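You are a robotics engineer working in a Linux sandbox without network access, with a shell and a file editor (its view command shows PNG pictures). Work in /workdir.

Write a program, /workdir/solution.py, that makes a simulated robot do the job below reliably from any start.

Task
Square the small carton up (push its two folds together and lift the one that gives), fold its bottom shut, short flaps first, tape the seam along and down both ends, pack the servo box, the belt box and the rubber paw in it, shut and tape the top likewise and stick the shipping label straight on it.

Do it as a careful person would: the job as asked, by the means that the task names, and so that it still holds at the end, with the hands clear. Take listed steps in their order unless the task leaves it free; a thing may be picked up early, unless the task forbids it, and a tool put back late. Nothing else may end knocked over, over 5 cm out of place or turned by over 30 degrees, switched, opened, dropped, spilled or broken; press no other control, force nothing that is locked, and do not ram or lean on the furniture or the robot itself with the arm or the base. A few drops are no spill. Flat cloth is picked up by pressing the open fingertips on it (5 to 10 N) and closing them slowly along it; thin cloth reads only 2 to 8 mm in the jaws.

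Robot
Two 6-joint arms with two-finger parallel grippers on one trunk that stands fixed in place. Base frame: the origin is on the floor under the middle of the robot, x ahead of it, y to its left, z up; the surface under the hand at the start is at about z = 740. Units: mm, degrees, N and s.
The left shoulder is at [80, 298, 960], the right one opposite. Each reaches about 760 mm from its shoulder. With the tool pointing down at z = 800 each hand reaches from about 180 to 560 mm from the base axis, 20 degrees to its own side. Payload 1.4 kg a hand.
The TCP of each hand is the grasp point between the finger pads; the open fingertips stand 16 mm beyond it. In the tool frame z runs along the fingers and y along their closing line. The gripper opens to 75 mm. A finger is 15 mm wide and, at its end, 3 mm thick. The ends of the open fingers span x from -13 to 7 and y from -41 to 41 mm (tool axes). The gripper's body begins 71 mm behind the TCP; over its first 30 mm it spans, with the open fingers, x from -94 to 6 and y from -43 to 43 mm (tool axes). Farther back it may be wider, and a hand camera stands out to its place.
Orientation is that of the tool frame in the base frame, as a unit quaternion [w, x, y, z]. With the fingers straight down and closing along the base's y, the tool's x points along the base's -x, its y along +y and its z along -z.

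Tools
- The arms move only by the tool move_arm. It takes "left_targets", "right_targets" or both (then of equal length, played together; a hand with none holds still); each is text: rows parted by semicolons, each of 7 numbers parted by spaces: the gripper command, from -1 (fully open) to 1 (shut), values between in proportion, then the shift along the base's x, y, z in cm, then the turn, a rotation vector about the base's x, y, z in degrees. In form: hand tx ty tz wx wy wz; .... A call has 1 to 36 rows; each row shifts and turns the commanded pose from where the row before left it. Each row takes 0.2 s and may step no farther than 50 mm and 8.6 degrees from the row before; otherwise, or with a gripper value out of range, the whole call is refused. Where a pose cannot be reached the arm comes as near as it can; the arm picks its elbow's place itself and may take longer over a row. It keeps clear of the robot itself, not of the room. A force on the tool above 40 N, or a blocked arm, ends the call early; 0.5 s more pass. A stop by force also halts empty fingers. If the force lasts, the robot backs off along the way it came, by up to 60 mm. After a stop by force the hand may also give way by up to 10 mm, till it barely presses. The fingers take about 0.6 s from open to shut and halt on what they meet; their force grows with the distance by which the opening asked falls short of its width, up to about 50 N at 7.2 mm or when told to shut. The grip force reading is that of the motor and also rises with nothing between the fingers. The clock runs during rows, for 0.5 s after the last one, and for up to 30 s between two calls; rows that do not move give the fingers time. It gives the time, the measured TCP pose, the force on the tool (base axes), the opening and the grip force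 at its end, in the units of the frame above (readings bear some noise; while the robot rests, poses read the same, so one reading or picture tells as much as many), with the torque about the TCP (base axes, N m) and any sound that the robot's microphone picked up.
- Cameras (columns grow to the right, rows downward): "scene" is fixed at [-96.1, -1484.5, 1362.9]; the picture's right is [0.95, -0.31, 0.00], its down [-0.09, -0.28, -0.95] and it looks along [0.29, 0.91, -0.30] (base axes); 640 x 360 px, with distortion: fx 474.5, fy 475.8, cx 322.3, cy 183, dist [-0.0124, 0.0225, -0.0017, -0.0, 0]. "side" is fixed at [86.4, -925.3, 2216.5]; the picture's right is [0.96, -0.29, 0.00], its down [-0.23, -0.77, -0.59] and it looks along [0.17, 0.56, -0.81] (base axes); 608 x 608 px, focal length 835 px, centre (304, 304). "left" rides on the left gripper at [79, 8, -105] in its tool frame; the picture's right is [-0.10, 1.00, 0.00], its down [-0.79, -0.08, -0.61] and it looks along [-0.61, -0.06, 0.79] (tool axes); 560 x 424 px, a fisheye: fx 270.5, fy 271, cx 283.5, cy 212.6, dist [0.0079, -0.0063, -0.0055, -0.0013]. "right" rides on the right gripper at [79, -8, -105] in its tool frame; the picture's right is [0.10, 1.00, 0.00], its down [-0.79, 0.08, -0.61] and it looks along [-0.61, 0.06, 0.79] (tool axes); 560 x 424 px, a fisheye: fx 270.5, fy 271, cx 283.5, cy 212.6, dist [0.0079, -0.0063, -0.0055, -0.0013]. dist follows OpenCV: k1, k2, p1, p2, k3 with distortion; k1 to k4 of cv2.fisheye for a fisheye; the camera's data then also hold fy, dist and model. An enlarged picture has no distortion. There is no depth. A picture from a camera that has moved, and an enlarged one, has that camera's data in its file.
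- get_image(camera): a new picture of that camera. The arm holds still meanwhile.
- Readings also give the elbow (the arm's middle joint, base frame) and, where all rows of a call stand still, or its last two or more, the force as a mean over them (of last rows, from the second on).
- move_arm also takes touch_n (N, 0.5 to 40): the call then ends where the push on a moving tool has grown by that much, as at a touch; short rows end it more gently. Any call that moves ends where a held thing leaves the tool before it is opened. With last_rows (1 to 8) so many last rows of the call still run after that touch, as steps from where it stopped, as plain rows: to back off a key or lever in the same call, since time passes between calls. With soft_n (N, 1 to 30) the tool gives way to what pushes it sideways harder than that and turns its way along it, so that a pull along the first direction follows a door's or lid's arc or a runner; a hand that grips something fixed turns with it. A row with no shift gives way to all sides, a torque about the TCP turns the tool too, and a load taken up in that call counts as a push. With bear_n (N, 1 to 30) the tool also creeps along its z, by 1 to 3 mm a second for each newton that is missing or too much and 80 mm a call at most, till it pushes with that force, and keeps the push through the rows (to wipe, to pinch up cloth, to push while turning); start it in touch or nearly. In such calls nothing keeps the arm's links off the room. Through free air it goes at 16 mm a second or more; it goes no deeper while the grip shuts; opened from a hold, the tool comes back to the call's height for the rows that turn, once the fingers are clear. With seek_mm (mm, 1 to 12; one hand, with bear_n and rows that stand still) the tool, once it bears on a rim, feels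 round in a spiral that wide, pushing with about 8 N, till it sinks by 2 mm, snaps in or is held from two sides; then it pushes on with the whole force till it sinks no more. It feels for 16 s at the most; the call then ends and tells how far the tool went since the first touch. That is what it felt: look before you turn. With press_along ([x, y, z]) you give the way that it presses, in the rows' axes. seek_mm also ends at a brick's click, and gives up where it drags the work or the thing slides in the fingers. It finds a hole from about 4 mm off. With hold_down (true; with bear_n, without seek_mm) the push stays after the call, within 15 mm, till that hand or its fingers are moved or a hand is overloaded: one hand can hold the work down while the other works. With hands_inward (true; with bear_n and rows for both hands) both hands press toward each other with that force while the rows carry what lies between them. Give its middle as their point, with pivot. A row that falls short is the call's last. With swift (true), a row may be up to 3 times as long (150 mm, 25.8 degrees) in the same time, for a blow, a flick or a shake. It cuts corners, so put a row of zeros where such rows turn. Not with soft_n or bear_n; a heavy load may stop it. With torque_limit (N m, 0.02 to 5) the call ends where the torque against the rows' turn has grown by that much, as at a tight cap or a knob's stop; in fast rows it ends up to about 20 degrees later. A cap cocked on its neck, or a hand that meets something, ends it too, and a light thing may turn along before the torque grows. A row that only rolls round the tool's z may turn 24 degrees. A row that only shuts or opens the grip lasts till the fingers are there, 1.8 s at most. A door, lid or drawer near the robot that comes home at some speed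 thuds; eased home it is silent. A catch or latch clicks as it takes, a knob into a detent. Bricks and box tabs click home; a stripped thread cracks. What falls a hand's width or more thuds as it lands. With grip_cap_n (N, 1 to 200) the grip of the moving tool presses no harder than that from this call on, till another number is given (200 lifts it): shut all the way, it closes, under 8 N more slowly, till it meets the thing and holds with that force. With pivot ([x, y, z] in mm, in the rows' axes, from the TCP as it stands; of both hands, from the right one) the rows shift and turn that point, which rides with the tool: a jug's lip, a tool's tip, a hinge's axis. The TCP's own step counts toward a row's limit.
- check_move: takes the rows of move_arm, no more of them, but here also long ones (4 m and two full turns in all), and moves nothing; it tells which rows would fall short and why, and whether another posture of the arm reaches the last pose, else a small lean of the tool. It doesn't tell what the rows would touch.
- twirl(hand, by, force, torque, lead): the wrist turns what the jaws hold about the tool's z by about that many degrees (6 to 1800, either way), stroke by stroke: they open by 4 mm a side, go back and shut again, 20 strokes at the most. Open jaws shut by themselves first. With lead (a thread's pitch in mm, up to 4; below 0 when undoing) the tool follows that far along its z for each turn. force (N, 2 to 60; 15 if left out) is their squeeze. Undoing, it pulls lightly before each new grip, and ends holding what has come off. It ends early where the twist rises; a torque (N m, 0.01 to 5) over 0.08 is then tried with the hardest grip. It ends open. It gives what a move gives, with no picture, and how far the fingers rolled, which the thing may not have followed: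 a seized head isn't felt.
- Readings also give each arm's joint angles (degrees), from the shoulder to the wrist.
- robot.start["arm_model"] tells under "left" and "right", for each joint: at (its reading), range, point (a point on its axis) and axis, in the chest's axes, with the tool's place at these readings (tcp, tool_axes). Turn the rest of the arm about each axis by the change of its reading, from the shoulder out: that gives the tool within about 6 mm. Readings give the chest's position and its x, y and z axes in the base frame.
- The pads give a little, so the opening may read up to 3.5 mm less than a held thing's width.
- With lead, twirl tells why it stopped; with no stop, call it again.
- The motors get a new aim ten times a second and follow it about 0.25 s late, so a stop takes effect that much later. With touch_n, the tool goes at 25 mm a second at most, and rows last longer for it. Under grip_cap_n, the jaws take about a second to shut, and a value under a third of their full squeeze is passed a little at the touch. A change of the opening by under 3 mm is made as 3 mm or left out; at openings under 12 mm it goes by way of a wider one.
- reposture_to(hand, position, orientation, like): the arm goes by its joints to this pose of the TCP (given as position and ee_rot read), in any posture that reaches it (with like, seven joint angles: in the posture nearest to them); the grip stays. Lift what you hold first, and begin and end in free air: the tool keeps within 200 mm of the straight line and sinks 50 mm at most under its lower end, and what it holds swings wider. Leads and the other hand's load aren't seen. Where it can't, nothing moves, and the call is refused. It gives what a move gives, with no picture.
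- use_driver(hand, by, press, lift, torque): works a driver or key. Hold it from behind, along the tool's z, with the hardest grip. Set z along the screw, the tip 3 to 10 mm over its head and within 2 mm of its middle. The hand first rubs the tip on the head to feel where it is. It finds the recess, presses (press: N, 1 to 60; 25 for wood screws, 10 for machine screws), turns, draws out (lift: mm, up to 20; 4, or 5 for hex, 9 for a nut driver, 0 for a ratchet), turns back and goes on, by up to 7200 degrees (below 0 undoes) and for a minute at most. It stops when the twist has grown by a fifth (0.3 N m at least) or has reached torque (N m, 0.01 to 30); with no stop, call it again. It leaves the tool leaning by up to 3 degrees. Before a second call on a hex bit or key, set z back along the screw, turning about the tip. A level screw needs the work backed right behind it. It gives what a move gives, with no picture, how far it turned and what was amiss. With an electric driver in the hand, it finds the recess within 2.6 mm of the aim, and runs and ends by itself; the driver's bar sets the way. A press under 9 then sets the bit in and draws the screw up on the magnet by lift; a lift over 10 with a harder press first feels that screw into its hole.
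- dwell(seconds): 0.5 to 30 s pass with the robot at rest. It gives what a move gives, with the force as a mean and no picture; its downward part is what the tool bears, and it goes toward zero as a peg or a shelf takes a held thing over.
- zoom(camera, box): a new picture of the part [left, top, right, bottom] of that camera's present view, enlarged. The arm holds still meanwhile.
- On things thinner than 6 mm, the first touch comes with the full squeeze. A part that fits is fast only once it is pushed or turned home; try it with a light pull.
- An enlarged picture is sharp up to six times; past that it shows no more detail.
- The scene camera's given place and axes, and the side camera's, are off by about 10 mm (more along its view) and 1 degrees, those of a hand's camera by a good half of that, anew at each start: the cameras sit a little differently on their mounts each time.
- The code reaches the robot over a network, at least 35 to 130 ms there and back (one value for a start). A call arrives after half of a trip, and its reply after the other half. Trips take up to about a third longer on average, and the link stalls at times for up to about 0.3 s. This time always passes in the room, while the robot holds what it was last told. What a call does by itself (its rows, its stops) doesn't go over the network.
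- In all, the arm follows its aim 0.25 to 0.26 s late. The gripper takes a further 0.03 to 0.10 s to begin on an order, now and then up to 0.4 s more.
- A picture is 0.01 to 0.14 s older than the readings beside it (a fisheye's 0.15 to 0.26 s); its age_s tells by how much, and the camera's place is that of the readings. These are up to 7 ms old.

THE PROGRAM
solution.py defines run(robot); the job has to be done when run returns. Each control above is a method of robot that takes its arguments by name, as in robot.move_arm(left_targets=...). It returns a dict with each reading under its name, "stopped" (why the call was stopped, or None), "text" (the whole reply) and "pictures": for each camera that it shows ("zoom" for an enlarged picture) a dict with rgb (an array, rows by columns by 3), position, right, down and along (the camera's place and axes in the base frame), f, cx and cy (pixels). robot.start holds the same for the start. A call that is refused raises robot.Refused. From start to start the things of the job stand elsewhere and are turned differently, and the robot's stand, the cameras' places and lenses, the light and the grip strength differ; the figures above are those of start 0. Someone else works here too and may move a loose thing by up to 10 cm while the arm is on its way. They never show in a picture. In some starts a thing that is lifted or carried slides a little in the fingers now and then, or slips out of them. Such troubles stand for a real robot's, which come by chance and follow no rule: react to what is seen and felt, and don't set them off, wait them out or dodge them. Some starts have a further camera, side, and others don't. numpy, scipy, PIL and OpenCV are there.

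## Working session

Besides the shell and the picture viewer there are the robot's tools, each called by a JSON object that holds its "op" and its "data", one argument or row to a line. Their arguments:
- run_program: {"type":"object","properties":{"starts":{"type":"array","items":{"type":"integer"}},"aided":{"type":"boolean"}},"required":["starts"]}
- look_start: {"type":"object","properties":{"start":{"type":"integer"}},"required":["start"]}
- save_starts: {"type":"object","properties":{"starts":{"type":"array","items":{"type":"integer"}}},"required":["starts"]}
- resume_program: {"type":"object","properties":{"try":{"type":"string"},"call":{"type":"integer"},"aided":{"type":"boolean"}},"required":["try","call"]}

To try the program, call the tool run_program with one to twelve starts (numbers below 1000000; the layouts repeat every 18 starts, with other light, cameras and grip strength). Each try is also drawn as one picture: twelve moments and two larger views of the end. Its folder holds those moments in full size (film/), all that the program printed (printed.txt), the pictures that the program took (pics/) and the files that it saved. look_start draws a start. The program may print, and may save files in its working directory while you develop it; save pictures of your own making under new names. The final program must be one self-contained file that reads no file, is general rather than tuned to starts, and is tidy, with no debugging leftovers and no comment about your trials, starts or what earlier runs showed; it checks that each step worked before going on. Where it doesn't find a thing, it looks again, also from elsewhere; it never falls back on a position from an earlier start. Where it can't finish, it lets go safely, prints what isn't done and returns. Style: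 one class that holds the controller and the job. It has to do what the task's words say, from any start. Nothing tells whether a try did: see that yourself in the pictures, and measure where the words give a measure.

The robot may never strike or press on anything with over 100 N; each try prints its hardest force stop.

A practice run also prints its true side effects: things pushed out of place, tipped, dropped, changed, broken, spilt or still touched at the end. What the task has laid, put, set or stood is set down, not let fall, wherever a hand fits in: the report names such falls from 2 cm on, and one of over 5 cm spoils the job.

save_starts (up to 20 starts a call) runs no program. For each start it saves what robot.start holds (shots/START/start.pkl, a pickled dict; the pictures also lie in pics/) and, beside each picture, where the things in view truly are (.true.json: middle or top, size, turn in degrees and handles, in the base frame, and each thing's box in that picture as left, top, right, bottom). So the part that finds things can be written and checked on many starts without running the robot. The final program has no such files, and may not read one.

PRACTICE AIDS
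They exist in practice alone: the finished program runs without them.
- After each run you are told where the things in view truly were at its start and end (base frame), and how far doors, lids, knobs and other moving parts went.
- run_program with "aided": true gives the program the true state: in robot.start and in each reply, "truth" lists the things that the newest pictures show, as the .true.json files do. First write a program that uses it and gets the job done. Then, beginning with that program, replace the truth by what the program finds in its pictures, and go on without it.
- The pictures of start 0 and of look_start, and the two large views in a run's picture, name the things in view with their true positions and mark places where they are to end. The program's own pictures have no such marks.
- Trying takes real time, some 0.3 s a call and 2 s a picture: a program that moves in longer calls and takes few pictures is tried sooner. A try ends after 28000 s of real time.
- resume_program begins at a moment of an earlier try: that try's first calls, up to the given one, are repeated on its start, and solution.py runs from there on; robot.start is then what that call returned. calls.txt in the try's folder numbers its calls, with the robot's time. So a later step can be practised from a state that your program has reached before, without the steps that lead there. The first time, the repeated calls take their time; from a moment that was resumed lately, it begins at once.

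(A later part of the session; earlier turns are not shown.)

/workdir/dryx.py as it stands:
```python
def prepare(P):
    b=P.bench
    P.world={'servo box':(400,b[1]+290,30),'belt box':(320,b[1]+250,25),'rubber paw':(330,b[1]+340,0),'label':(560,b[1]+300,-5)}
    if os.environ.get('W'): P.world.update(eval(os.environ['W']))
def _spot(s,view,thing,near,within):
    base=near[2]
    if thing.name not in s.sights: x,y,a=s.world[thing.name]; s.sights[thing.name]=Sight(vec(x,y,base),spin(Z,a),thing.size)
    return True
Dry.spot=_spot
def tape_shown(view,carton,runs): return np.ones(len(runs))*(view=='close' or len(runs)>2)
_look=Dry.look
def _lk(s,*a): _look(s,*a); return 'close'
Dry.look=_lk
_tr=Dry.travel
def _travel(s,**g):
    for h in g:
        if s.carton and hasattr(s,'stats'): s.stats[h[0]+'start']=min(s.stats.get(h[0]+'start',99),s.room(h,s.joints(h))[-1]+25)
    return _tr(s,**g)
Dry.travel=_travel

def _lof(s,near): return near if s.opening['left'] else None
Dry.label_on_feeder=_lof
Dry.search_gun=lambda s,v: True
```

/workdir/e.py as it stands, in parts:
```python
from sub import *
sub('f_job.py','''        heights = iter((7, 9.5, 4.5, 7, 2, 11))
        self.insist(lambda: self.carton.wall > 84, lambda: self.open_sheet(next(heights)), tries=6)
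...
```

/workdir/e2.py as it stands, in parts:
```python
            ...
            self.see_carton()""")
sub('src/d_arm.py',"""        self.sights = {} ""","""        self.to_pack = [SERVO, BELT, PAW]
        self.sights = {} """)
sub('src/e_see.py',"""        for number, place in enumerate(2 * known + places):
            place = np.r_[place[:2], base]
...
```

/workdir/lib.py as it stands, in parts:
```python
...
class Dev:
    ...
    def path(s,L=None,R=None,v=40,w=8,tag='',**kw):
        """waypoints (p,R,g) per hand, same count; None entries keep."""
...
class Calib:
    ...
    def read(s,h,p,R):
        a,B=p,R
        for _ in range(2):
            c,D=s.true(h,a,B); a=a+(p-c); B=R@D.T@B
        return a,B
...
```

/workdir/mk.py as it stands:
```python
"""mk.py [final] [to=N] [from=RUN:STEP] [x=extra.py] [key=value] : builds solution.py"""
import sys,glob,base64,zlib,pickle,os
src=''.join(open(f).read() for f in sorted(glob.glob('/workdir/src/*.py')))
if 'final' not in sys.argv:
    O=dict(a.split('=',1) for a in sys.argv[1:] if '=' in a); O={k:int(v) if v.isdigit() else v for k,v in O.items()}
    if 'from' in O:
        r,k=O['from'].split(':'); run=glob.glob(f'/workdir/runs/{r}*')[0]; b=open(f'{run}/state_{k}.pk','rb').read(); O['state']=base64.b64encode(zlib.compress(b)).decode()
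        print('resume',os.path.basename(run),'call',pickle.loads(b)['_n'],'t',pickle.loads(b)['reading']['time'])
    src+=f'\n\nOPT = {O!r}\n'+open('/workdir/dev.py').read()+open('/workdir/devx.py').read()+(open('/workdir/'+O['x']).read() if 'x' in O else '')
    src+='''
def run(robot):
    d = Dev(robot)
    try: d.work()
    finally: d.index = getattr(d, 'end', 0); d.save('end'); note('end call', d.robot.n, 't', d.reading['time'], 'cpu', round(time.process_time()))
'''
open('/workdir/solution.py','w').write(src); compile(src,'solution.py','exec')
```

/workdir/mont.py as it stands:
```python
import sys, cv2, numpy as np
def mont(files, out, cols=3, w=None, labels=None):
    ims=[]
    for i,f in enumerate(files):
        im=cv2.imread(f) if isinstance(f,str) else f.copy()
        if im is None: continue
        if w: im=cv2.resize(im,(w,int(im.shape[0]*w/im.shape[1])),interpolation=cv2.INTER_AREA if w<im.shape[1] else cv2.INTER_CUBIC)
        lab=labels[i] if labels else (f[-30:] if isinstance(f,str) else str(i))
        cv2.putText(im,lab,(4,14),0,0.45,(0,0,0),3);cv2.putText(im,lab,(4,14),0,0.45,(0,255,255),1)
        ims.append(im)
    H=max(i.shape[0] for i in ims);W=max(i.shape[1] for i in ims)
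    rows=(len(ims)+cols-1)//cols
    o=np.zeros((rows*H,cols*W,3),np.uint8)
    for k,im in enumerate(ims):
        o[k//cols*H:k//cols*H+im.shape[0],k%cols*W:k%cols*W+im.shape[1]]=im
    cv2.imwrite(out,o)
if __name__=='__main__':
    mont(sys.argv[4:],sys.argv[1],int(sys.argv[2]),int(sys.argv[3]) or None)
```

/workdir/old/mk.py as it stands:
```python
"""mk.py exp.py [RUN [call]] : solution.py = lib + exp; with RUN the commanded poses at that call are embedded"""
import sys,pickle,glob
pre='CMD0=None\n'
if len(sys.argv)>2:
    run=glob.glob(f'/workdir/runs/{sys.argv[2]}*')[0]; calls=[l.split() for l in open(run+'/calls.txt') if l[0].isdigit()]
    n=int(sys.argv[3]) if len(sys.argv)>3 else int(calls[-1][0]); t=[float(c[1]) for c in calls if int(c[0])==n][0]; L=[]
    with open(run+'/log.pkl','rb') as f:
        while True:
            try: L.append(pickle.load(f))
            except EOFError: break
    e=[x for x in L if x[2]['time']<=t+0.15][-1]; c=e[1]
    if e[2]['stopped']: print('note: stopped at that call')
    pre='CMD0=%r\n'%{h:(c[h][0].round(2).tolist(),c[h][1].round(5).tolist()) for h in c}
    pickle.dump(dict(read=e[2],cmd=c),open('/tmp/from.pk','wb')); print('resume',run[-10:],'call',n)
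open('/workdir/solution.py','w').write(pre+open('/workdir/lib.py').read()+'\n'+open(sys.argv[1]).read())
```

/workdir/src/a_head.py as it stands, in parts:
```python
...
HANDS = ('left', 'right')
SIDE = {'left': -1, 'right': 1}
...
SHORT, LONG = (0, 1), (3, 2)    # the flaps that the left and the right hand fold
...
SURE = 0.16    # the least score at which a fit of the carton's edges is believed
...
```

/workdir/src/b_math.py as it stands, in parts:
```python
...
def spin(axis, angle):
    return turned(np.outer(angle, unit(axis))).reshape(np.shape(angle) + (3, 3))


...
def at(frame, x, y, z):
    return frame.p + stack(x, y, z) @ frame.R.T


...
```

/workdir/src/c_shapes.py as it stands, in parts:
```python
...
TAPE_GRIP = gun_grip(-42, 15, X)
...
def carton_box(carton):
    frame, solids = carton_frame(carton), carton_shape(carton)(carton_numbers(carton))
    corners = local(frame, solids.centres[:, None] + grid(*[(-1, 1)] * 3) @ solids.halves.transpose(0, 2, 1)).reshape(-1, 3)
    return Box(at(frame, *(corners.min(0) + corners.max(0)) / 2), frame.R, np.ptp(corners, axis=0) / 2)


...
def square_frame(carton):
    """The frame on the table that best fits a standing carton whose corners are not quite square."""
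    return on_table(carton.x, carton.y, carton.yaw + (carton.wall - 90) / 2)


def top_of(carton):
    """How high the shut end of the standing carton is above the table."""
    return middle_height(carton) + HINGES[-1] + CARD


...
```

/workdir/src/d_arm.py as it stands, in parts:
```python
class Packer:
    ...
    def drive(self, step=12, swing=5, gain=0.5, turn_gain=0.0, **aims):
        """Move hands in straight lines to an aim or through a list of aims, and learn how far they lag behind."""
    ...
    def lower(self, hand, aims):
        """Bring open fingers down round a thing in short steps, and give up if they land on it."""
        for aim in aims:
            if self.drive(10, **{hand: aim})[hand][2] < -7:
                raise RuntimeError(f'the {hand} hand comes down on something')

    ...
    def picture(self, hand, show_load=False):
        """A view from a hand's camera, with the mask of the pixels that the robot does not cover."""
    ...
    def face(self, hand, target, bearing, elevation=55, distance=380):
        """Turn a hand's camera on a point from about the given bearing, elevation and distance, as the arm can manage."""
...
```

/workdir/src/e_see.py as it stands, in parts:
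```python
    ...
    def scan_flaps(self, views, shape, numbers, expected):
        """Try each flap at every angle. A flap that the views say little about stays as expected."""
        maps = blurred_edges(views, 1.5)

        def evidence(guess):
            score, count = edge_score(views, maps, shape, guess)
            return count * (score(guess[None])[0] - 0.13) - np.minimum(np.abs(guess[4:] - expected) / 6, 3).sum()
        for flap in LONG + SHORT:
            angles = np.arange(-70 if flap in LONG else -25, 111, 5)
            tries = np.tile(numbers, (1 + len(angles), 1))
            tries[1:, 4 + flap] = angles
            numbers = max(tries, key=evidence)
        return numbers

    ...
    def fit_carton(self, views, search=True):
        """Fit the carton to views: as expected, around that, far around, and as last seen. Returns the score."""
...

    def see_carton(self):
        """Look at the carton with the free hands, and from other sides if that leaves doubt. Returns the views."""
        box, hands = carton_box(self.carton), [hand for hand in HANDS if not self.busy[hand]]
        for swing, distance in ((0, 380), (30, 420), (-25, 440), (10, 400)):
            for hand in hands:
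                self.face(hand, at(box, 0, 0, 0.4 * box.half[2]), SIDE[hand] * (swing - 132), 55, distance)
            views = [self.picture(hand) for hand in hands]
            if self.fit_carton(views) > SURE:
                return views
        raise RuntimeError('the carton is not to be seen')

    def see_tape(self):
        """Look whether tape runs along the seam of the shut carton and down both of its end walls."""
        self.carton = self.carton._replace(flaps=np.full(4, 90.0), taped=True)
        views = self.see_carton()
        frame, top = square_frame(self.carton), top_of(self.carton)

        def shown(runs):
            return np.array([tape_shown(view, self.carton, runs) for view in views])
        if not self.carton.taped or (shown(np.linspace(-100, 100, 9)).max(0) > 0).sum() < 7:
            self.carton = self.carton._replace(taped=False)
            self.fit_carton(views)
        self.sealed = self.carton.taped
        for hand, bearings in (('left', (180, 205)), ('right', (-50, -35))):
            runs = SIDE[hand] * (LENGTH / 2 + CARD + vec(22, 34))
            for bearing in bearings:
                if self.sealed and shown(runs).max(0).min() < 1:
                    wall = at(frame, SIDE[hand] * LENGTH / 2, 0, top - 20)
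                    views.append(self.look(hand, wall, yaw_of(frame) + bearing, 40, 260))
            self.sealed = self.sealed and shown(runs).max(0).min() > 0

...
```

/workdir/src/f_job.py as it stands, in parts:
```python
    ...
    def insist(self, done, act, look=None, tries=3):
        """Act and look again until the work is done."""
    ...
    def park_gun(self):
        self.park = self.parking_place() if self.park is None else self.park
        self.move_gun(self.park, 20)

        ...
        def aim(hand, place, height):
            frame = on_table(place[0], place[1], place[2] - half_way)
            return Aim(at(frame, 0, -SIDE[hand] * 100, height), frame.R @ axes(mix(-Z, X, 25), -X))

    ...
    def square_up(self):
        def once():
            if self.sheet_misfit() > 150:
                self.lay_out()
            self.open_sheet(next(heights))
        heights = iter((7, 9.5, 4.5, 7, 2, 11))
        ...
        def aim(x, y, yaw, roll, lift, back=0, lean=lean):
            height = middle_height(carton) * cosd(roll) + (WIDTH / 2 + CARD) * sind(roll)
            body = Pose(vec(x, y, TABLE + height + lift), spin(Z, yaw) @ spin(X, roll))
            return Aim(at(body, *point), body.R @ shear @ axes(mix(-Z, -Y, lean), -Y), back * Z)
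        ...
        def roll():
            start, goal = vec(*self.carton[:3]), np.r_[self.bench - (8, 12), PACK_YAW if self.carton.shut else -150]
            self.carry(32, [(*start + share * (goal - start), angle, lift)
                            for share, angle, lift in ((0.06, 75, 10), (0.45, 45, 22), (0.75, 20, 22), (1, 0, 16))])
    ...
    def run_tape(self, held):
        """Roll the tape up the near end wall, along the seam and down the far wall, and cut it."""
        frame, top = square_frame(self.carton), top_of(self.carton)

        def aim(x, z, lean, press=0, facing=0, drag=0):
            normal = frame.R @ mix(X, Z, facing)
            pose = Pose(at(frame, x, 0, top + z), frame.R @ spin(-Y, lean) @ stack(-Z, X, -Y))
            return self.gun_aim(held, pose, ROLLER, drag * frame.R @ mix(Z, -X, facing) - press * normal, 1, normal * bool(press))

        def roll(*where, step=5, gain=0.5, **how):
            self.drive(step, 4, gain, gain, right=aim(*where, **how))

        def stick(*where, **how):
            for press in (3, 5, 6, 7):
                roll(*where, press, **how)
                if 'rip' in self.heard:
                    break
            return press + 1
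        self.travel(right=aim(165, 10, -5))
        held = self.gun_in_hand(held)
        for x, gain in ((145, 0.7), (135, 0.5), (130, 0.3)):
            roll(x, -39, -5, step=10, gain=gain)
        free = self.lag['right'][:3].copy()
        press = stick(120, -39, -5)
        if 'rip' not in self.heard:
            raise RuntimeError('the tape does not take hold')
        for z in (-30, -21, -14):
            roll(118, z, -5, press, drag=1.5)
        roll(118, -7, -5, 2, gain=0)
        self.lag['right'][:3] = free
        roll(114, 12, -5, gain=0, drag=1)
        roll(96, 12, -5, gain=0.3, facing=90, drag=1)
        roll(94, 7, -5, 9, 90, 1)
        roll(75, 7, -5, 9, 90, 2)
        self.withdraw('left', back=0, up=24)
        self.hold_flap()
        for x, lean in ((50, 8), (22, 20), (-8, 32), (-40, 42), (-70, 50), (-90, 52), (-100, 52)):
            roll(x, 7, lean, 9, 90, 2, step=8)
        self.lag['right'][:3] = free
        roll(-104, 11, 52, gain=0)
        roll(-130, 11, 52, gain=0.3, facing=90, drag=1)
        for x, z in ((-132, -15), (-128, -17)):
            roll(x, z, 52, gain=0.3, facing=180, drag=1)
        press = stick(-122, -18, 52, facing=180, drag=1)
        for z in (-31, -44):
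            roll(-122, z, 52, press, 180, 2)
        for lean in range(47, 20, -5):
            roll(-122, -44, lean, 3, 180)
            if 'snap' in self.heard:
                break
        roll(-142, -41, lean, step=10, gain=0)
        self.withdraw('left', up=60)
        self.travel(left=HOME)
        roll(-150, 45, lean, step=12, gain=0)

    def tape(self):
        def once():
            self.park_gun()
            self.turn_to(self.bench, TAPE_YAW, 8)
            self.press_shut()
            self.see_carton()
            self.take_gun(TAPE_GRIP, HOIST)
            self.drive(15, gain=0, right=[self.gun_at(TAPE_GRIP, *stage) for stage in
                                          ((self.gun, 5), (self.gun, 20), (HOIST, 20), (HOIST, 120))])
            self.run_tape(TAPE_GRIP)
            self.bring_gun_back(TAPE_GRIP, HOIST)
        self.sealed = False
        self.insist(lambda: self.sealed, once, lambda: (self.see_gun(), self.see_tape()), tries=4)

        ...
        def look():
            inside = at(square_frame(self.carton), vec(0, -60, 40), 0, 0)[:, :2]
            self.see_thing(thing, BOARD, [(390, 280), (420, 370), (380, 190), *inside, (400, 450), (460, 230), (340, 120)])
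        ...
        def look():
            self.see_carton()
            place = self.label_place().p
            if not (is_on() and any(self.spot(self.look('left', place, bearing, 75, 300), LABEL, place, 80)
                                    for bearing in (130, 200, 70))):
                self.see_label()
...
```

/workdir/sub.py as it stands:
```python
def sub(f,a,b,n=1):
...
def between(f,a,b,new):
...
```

View /workdir/v/a.png

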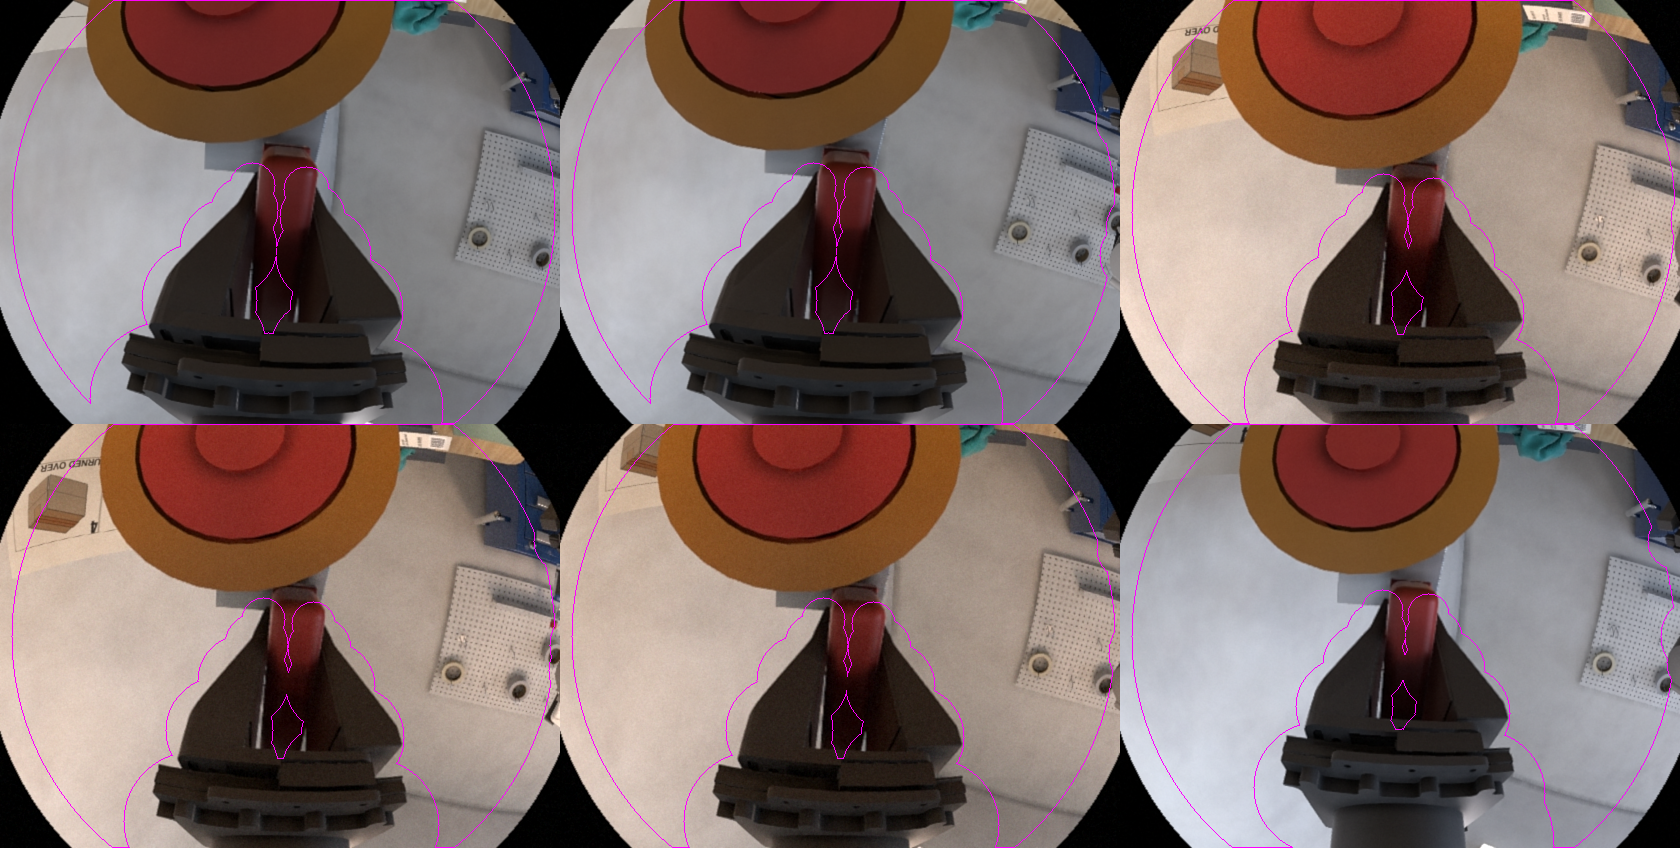

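```bash
cd /workdir && cat > t47.py <<'EOF'
# one-view fits after press_shut: change of the fit against the true change
exec(open('off.py').read())
import re
for d in sorted(sum([glob.glob(f'runs/{a}_*') for a in sys.argv[1:]],[])):
    ps=[int(l.split()[0]) for l in open(d+'/moves.txt') if l.split()[1]=='press_shut']
    ps=[n for n in ps if n+1 not in ps and n+2 not in ps]
    L=[]
    for l in open(d+'/notes.txt'):
        m=re.match(r'(\d+)\s+carton (\S+) guess (.*) fit (.*) true (.*) z',l)
        if m: L.append((int(m[1]),float(m[2]),*[np.array(m[i].split(),float) for i in (3,4,5)]))
    for n in ps:
        a=[x for x in L if x[0]<n][-1]; b=[x for x in L if x[0]>n][0]
        def sq(v): return np.r_[v[:2],v[2]+(v[3]-90)/2,v[3]]
        R=spin(Z,sq(b[2])[2])[:2,:2]
        df=sq(b[3])-sq(b[2]); dt=sq(b[4])-sq(a[4])
        print(d[-2:],n,f'{b[1]:.2f}','fit',np.r_[df[:2]@R,df[2:]].round(),'true',np.r_[dt[:2]@R,dt[2:]].round(), b[3][4:] if abs(b[3][4:]-90).max()>8 else '')
EOF
python3 t47.py 083 084 085 2>&1 | cut -c1-130
```

```text
54 309 0.37 fit [-3.  1. -1.  0.] true [-0.  2.  0.  0.] [ 5. 92. 91. 90.]
54 703 0.41 fit [-1.  2. -1.  0.] true [2. 1. 0. 0.] 
55 303 0.34 fit [-1.  2.  0.  0.] true [-0.  2.  0.  0.] 
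55 381 0.35 fit [3. 4. 0. 2.] true [2. 3. 0. 0.] 
55 766 0.40 fit [ 1. -2.  0.  1.] true [0. 0. 0. 0.] 
57 298 0.31 fit [-4. -0.  2.  1.] true [-1. -1.  0.  0.] [-27.  90.  93.  93.]
57 673 0.34 fit [ 2. -1.  1.  2.] true [0. 0. 0. 0.] 
60 288 0.31 fit [-3.  1.  0.  0.] true [-1.  2.  0.  0.] 
60 658 0.37 fit [-1.  0.  0.  1.] true [0. 0. 0. 0.] 
61 302 0.31 fit [-3.  1. -1.  0.] true [-0.  2.  0.  0.] 
61 701 0.30 fit [-4.  1.  2.  1.] true [0. 0. 0. 0.] 
62 292 0.32 fit [-9.  3.  1.  2.] true [-2.  3.  0.  0.] [-9. 91. 93. 91.]
62 662 0.31 fit [-8.  4. -0.  1.] true [-2.  3. -1.  0.] 
63 290 0.40 fit [2. 0. 1. 0.] true [ 1. -0. -1.  0.] 
63 667 0.45 fit [ 1.  1. -0. -1.] true [0. 1. 0. 0.] 
63 742 0.42 fit [10.  8. -2. -1.] true [ 9.  6. -1.  0.] 
64 343 0.35 fit [0. 0. 0. 1.] true [-1. -1.  0.  0.] 
64 744 0.42 fit [ 1. -0.  0.  0.] true [-1. -1.  0.  0.] 
65 299 0.32 fit [-2.  3. -0.  1.] true [-1.  4. -1.  0.] 
65 671 0.37 fit [ 0.  0. -1.  0.] true [0. 0. 0. 0.] 
66 302 0.37 fit [ 3. -1. -0. -1.] true [0. 1. 0. 0.] 
66 697 0.42 fit [-0. -1. -0. -1.] true [0. 1. 0. 0.] 
69 302 0.33 fit [-1.  2. -2.  1.] true [-0.  2.  0.  0.] 
69 713 0.39 fit [-2.  1.  0.  0.] true [0. 0. 0. 0.] 
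71 306 0.39 fit [-1.  2. -0.  1.] true [-1.  3.  0.  0.] [-9. 91. 91. 90.]
71 686 0.39 fit [ 1.  1. -0. -1.] true [0. 0. 0. 0.] 
72 288 0.39 fit [-1.  1. -1.  0.] true [-1.  3.  0.  0.] 
72 667 0.43 fit [ 1. -1.  0.  0.] true [0. 0. 0. 0.] 
73 317 0.33 fit [ 1. -0.  0.  0.] true [-1. -1.  0.  0.] 
73 696 0.41 fit [1. 1. 0. 0.] true [-1.  1.  0.  0.] 
74 304 0.34 fit [-5.  2.  0.  1.] true [-1.  2.  0.  0.] [ 3. -6. 91. 93.]
74 368 0.37 fit [-2.  2.  2.  1.] true [1. 0. 0. 0.] [12. 92. 92. 92.]
74 757 0.40 fit [-0. -1.  2.  1.] true [-1. -1.  0.  0.] 
76 349 0.36 fit [-2. -0. -0.  1.] true [0. 0. 0. 0.] [-1. 90. 90. 91.]
76 735 0.31 fit [0. 0. 0. 0.] true [-1.  0. -1.  0.] 
77 285 0.34 fit [-3.  3.  0.  1.] true [-1.  2.  0.  0.] [ 1. -0. 92. 94.]
77 660 0.40 fit [-3.  3.  0.  0.] true [0. 1. 0. 0.] 
78 287 0.36 fit [-4.  0.  1.  0.] true [-1.  0.  0.  1.] 
78 689 0.39 fit [-3. -1.  0.  0.] true [-0.  1. -1.  0.] 
80 287 0.40 fit [-4. -1.  2.  3.] true [-0. -1.  0.  0.] [-18.  90.  93.  92.]
80 367 0.34 fit [ 4.  9. -2.  0.] true [ 6.  8. -1.  0.] 
80 752 0.40 fit [-9.  0.  0.  0.] true [-1.  1.  0.  0.] [-7. 90. 92. 94.]
83 301 0.38 fit [-2.  2.  0.  0.] true [-1.  2.  0.  0.] 
83 704 0.39 fit [ 0.  1. -1.  0.] true [0. 1. 0. 0.] 
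83 784 0.40 fit [11.  8. -2.  1.] true [ 9.  7. -3.  0.] 
85 289 0.37 fit [ 6. -3.  0.  0.] true [-1.  0.  1.  0.] 
85 675 0.42 fit [ 4. -4.  2.  1.] true [-1.  1.  0.  0.] 
85 704 0.40 fit [ 2. -2. -0. -1.] true [-1. -1.  0.  0.] 
85 731 0.43 fit [ 3.  1. -0. -1.] true [1. 2. 0. 0.] 
85 758 0.41 fit [ 4. -2.  0.  0.] true [ 1. -1.  1.  0.] 
85 796 0.40 fit [ 4. -1.  0.  0.] true [0. 1. 0. 0.] 
85 825 0.41 fit [ 4. -1.  0. -1.] true [0. 1. 0. 0.] 
85 854 0.42 fit [ 3. -2.  1.  0.] true [0. 0. 0. 0.] 
85 883 0.41 fit [ 3. -3. -0. -1.] true [0. 0. 0. 0.] 
86 288 0.24 fit [-13.  -0.  -3.  -4.] true [-1.  2.  0.  0.] 
86 684 0.31 fit [-13.  -0.  -5.  -8.] true [0. 0. 0. 0.] [-8. 92. 92. 90.]
86 750 0.27 fit [-2. -0.  0.  0.] true [0. 0. 0. 1.] 
87 286 0.35 fit [-3.  1. -0.  1.] true [-0.  2.  0.  0.] [-7. 91. 92. 91.]
87 665 0.41 fit [-3. -1.  0.  1.] true [-1.  0. -1.  0.] 
88 348 0.35 fit [-1.  1.  0.  0.] true [0. 1. 0. 0.] 
88 388 0.34 fit [-0. -1. -0.  1.] true [-1. -1.  1.  0.] 
88 443 0.33 fit [-3. -1.  0.  0.] true [-1. -3.  0.  0.] 
88 840 0.40 fit [-1. -2.  0.  0.] true [0. 0. 0. 0.] 
89 286 0.35 fit [1. 3. 0. 1.] true [-1.  3.  0.  0.] 
89 672 0.35 fit [ 1.  0. -0.  1.] true [0. 0. 0. 0.] 
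```

```bash
cd /workdir && cp -r src old/src_085 && cat > /tmp/ed2.py <<'EOF'
import sys; sys.path.insert(0,'/workdir')
from sub import *
sub('d_arm.py',"""            if self.drive(10, **{hand: aim})[hand][2] < -7:
""","""            if self.drive(10, **{hand: aim})[hand][2] < -5 and self.reading[f'{hand}_wrist_force'][2] > 5:
""")
sub('f_job.py','''        """Roll the tape up the near end wall, along the seam and down the far wall, and cut it."""
        frame, top = square_frame(self.carton), top_of(self.carton)
''','''        """Roll the tape up the near end wall, along the seam and down the far wall, and cut it.

        Tells whether it went on in one piece: tape rips as it leaves the roll, and snaps where it parts.
        """
        frame, top, sounds = square_frame(self.carton), top_of(self.carton), set()
''')
sub('f_job.py',"""            self.drive(step, 4, gain, gain, right=aim(*where, **how))
""","""            self.drive(step, 4, gain, gain, right=aim(*where, **how))
            sounds.update(re.findall('rip|snap', self.heard))
""")
sub('f_job.py',"""            return press + 1
""","""            return max(press, 5) + 1
""")
sub('f_job.py',"""        if 'rip' not in self.heard:
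            raise RuntimeError('the tape does not take hold')
        for z in (-30, -21, -14):
            roll(118, z, -5, press, drag=1.5)
""","""        for z in (-30, -21, -14):
            roll(118, z, -5, press, drag=1.5)
        if 'rip' not in sounds:
            raise RuntimeError('the tape does not take hold')
""")
sub('f_job.py',"""        for z in (-31, -44):
            roll(-122, z, 52, press, 180, 2)
""","""        roll(-122, -31, 52, press, 180, 2)
        whole = 'snap' not in sounds
        roll(-122, -44, 52, press, 180, 2)
""")
sub('f_job.py',"""        roll(-150, 45, lean, step=12, gain=0)
""","""        roll(-150, 45, lean, step=12, gain=0)
        return whole
""")
sub('f_job.py',"""        def once():
            self.park_gun()
""","""        def once():
            nonlocal whole
            self.park_gun()
""")
sub('f_job.py',"""            self.run_tape(TAPE_GRIP)
""","""            whole = self.run_tape(TAPE_GRIP)
""")
sub('f_job.py',"""        self.sealed = False
        self.insist(lambda: self.sealed, once,""","""        whole = False
        self.insist(lambda: whole and self.sealed, once,""")
sub('e_see.py',"""        for flap in LONG + SHORT:
            angles""","""        for flap in LONG + SHORT:
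            if flap in SHORT and numbers[-2:].min() > 75:
                break
            angles""")
sub('e_see.py','''        """Try each flap at every angle. A flap that the views say little about stays as expected."""''',
'''        """Try each flap at every angle. One that is covered, or that the views say little about, stays as expected."""''')
between('e_see.py','    def see_carton(self):','    def see_tape(self):','''    def see_carton(self):
        """Look at the carton from two sides with the free hands, and from others if that leaves doubt. Returns the views."""
        box = carton_box(self.carton)
        target = at(box, 0, 0, 0.4 * box.half[2])
        for swing, distance in ((0, 380), (30, 420), (-25, 440), (10, 400)):
            if self.busy['left']:
                views = [self.look('right', target, bearing + swing / 2, 52, distance) for bearing in (-140, -88)]
            else:
                for hand in HANDS:
                    self.face(hand, target, SIDE[hand] * (swing - 132), 55, distance)
                views = [self.picture(hand) for hand in HANDS]
            if self.fit_carton(views) > SURE:
                return views
        raise RuntimeError('the carton is not to be seen')

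''')
EOF
cat sub.py; python3 /tmp/ed2.py && grep -n "def see_carton" -A20 src/e_see.py | tail -8; grep -n "busy" src/*.py | cut -c1-170
```

```text
def sub(f,a,b,n=1):
    f='/workdir/'+('src/' if f[1]=='_' else '')+f; s=open(f).read(); assert s.count(a)>=1,(f,a); assert n==0 or s.count(a)==1,('many',f,a); open(f,'w').write(s.replace(a,b))
def between(f,a,b,new):
    f='/workdir/'+('src/' if f[1]=='_' else '')+f; s=open(f).read(); i=s.index(a); j=s.index(b,i+1) if b else len(s); open(f,'w').write(s[:i]+new+s[j:])
143-        raise RuntimeError('the carton is not to be seen')
144-
145-    def see_tape(self):
146-        """Look whether tape runs along the seam of the shut carton and down both of its end walls."""
147-        self.carton = self.carton._replace(flaps=np.full(4, 90.0), taped=True)
148-        views = self.see_carton()
149-        frame, top = square_frame(self.carton), top_of(self.carton)
150-
src/d_arm.py:16:        self.busy = {hand: False for hand in HANDS}    # whether a hand presses on something or holds it
src/d_arm.py:119:            self.busy[hand] = aim.force.any() or len(self.load[hand]) > 0
src/d_arm.py:180:        idle = {hand for hand in HANDS if not self.busy[hand]}
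src/e_see.py:135:            if self.busy['left']:
src/f_job.py:86:        self.busy[hand], self.opening[hand] = False, min(self.width(hand) + 16, OPEN)
```

```bash
cd /workdir && python3 mk.py && for b in "425 -70" "470 -120" "405 -35"; do python3 dry.py $b 2>&1 | tail -1; done; awk 'length>130{print FILENAME": "FNR": "length}' src/*.py
```

```text
AssertionError
AssertionError
AssertionError
```

```bash
cd /workdir && python3 dry.py 425 -70 2>&1 | tail -12; cat dry.py | head -60
```

```text
Traceback (most recent call last):
  File "/workdir/dry.py", line 77, in <module>
    else: go(setup(tuple(map(float,sys.argv[1:3])) or (415,-70)),len(sys.argv)<4,list(map(int,sys.argv[3:])))
          ~~^^^^^^^^^^^^^^^^^^^^^^^^^^^^^^^^^^^^^^^^^^^^^^^^^^^^^^^^^^^^^^^^^^^^^^^^^^^^^^^^^^^^^^^^^^^^^^^^^
  File "/workdir/dry.py", line 61, in go
    try: step()
         ~~~~^^
  File "src", line 1869, in tape
  File "/workdir/dry.py", line 48, in insist
    assert done()
           ~~~~^^
AssertionError
"""dry.py [bench x y] : the whole job on a mock robot with perfect tracking; prints the least gaps per step"""
exec(open('/workdir/off.py').read())
class Mock:
    class Refused(Exception): pass
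    def __init__(s): s.start=pickle.load(open('/workdir/shots/0/start.pkl','rb')); s.n=0; s.rows=0
    def move_arm(s,**k):
        s.n+=1; s.rows+=2.5+len(next(v for a,v in k.items() if a.endswith('targets')).split(';')); return {'stopped':None,'text':'','heard':'rip snap'}
    def dwell(s,seconds): s.rows+=seconds*5; return {}
class Dry(Packer):
    def __init__(s,base=None):
        s.virtual=None; super().__init__(Mock()); s.virtual=dict(s.order); s.stats={}; s.expect=OPEN; s.expect_hand=None; s.trace=[]
    def read_pose(s,h): return super().read_pose(h) if s.virtual is None else s.virtual[h]
    def width(s,h): return s.opening[h] or (s.expect if len(s.load[h]) or s.expect_hand==h else 0)
    def grip(s,h,o,**k):
        s.opening[h]=o; f=sys._getframe(1).f_code.co_name
        s.expect={'take_gun':22,'carry':2.6,'take_item':41,'take_label':0.4}.get(f,o); s.expect_hand=h; return s.expect
    def check(s):
        S={h:s.spheres(h,inverse(h,s.virtual[h])[0]) for h in HANDS}
        L=s.load; s.load={h:() for h in HANDS}; S0={h:s.spheres(h,inverse(h,s.virtual[h])[0]) for h in HANDS}; s.load=L; S1=S
        g={'arms':(cdist(S['left'][0],S['right'][0])-S['left'][1][:,None]-S['right'][1]).min()}
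        S=S1
        for h in HANDS:
            g[h[0]+'beam']=box_gap(TRUNK[0],*S[h]); g[h[0]+'leaf']=box_gap(s.leaflet,*S[h]); g[h[0]+'lim']=inverse(h,s.order[h])[1]
        for k,v in g.items(): s.stats[k]=min(s.stats.get(k,999),v)
    def play(s,paths,*a,**k):
        super().play(paths,*a,**k)
        if sys._getframe(1).f_code.co_name=='follow': s.virtual.update({h:p[-1] for h,p in paths.items()})
    def drive(s,step=12,swing=5,gain=0.5,turn_gain=0.0,**aims):
        aims={h:a if isinstance(a,list) else [a] for h,a in aims.items()}
        for row in zip(*aims.values()):
            s.play({h:[s.command(h,a)[0]] for h,a in zip(aims,row)},step,swing); s.robot.n-=1; s.robot.rows-=2.5
            mine={}
            for h,a in zip(aims,row):
                c=s.order[h]; ideal=s.as_read(h,loaded(h,Pose(a.p-a.R@a.tip,a.R),a.p,a.force,a.moment)) if inverse(h,Pose(a.p-a.R@a.tip,a.R))[1]>-3 else s.as_read(h,Pose(a.p-a.R@a.tip,a.R))
                lean=rotvec(c.R@ideal.R.T); R=turned(lean)@a.R; mine[h[0]+'lean']=-norm(lean)
                s.virtual[h]=s.as_read(h,Pose(a.p-R@a.tip,R)); s.busy[h]=a.force.any() or len(s.load[h])>0
            old=s.stats; s.stats=mine; s.check(); s.trace.append((sys._getframe(1).f_code.co_name,{h:(a.p.round(),inverse(h,s.order[h])[0].round()) for h,a in zip(aims,row)},s.stats)); s.stats={k:min(old.get(k,999),mine.get(k,999)) for k in {*old,*mine}}
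        s.robot.n+=1; s.robot.rows+=2.5
        return {h:ZERO for h in aims}
    def picture(s,h,**k): s.stats['pics']=s.stats.get('pics',0)+1; return None
    def fit_carton(s,*a,**k): return 1
    def fit_gun(s,*a,**k): return True
    def gun_in_hand(s,h): return h
    def insist(s,done,act,look=None,tries=3):
        for _ in range(tries):
            if done(): return
            act(); (look or s.see_carton)()
        assert done()
exec(open('/workdir/dryx.py').read())
def setup(bench,near=None,leaf=None,gun=(450,-450,0,0)):
    P=Dry(); near=near or bench[0]-170; leaf=leaf or near+385; cells=stack(MAP_X[:,None],MAP_Y,TABLE)
    P.edge_room=np.minimum(cells[...,0]-near,cells[...,1]+650).astype(np.float32); P.free_room=np.minimum(leaf-cells[...,0],bench[1]+190-cells[...,1]).astype(np.float32)
    R=axes(mix(-X,Z,36),Y); P.leaflet=Box(vec(leaf,bench[1],TABLE)+R@vec(0,np.sign(R[2,1])*130,-50),R,vec(280,230,50)); P.bench=vec(*bench); P.dock=P.bench+(-45,22); P.gun=vec(*gun); P.floor=TABLE+90
    P.carton=FLAT._replace(x=near+200,y=bench[1]-60,yaw=-110); P.opening={h:SHUT for h in HANDS}; P.travel(left=HOME,right=HOME); prepare(P); return P
def flag(st): return ' '.join(f'{k} {v:.0f}' for k,v in st.items() if v<{'arms':5,'beam':12,'leaf':20,'lean':-1.5,'lim':-1,'start':8}.get(k if k=='arms' else k[1:],-99))
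def go(P,verbose=True,show=()):
    bad=[]
    for i,(name,step) in enumerate(P.steps()):
        if i==0: continue
        P.stats={}; P.trace=[]; n,r=P.robot.n,P.robot.rows
```

```bash
cd /workdir && sed -i "s/'heard':'rip snap'/'heard':'rip'/" dry.py && for b in "425 -70" "470 -120" "405 -35"; do python3 dry.py $b 2>&1 | tail -1; done
```

```text
[425. -70.] 4:rlean -4 | 5:rlean -4 | 6:rlean -14 | 9:rlean -6 | 12:llean -6 | 14:rlean -4 | 17:arms 3
[ 470. -120.] 2:llean -9 | 3:rlean -8 | 4:rlean -8 | 5:rlean -8 | 6:llean -8 rlean -22 | 7:llean -8 | 8:llean -8 | 9:rlean -16 | 10:rlean -4 | 12:llean -18 | 14:rlean -12 | 17:llean -6 arms 3 rlean -6
[405. -35.] 4:rlean -2 | 5:rlean -4 | 6:rlean -12 | 9:rlean -2 | 12:llean -2 | 14:rlean -2 | 17:arms 4
```

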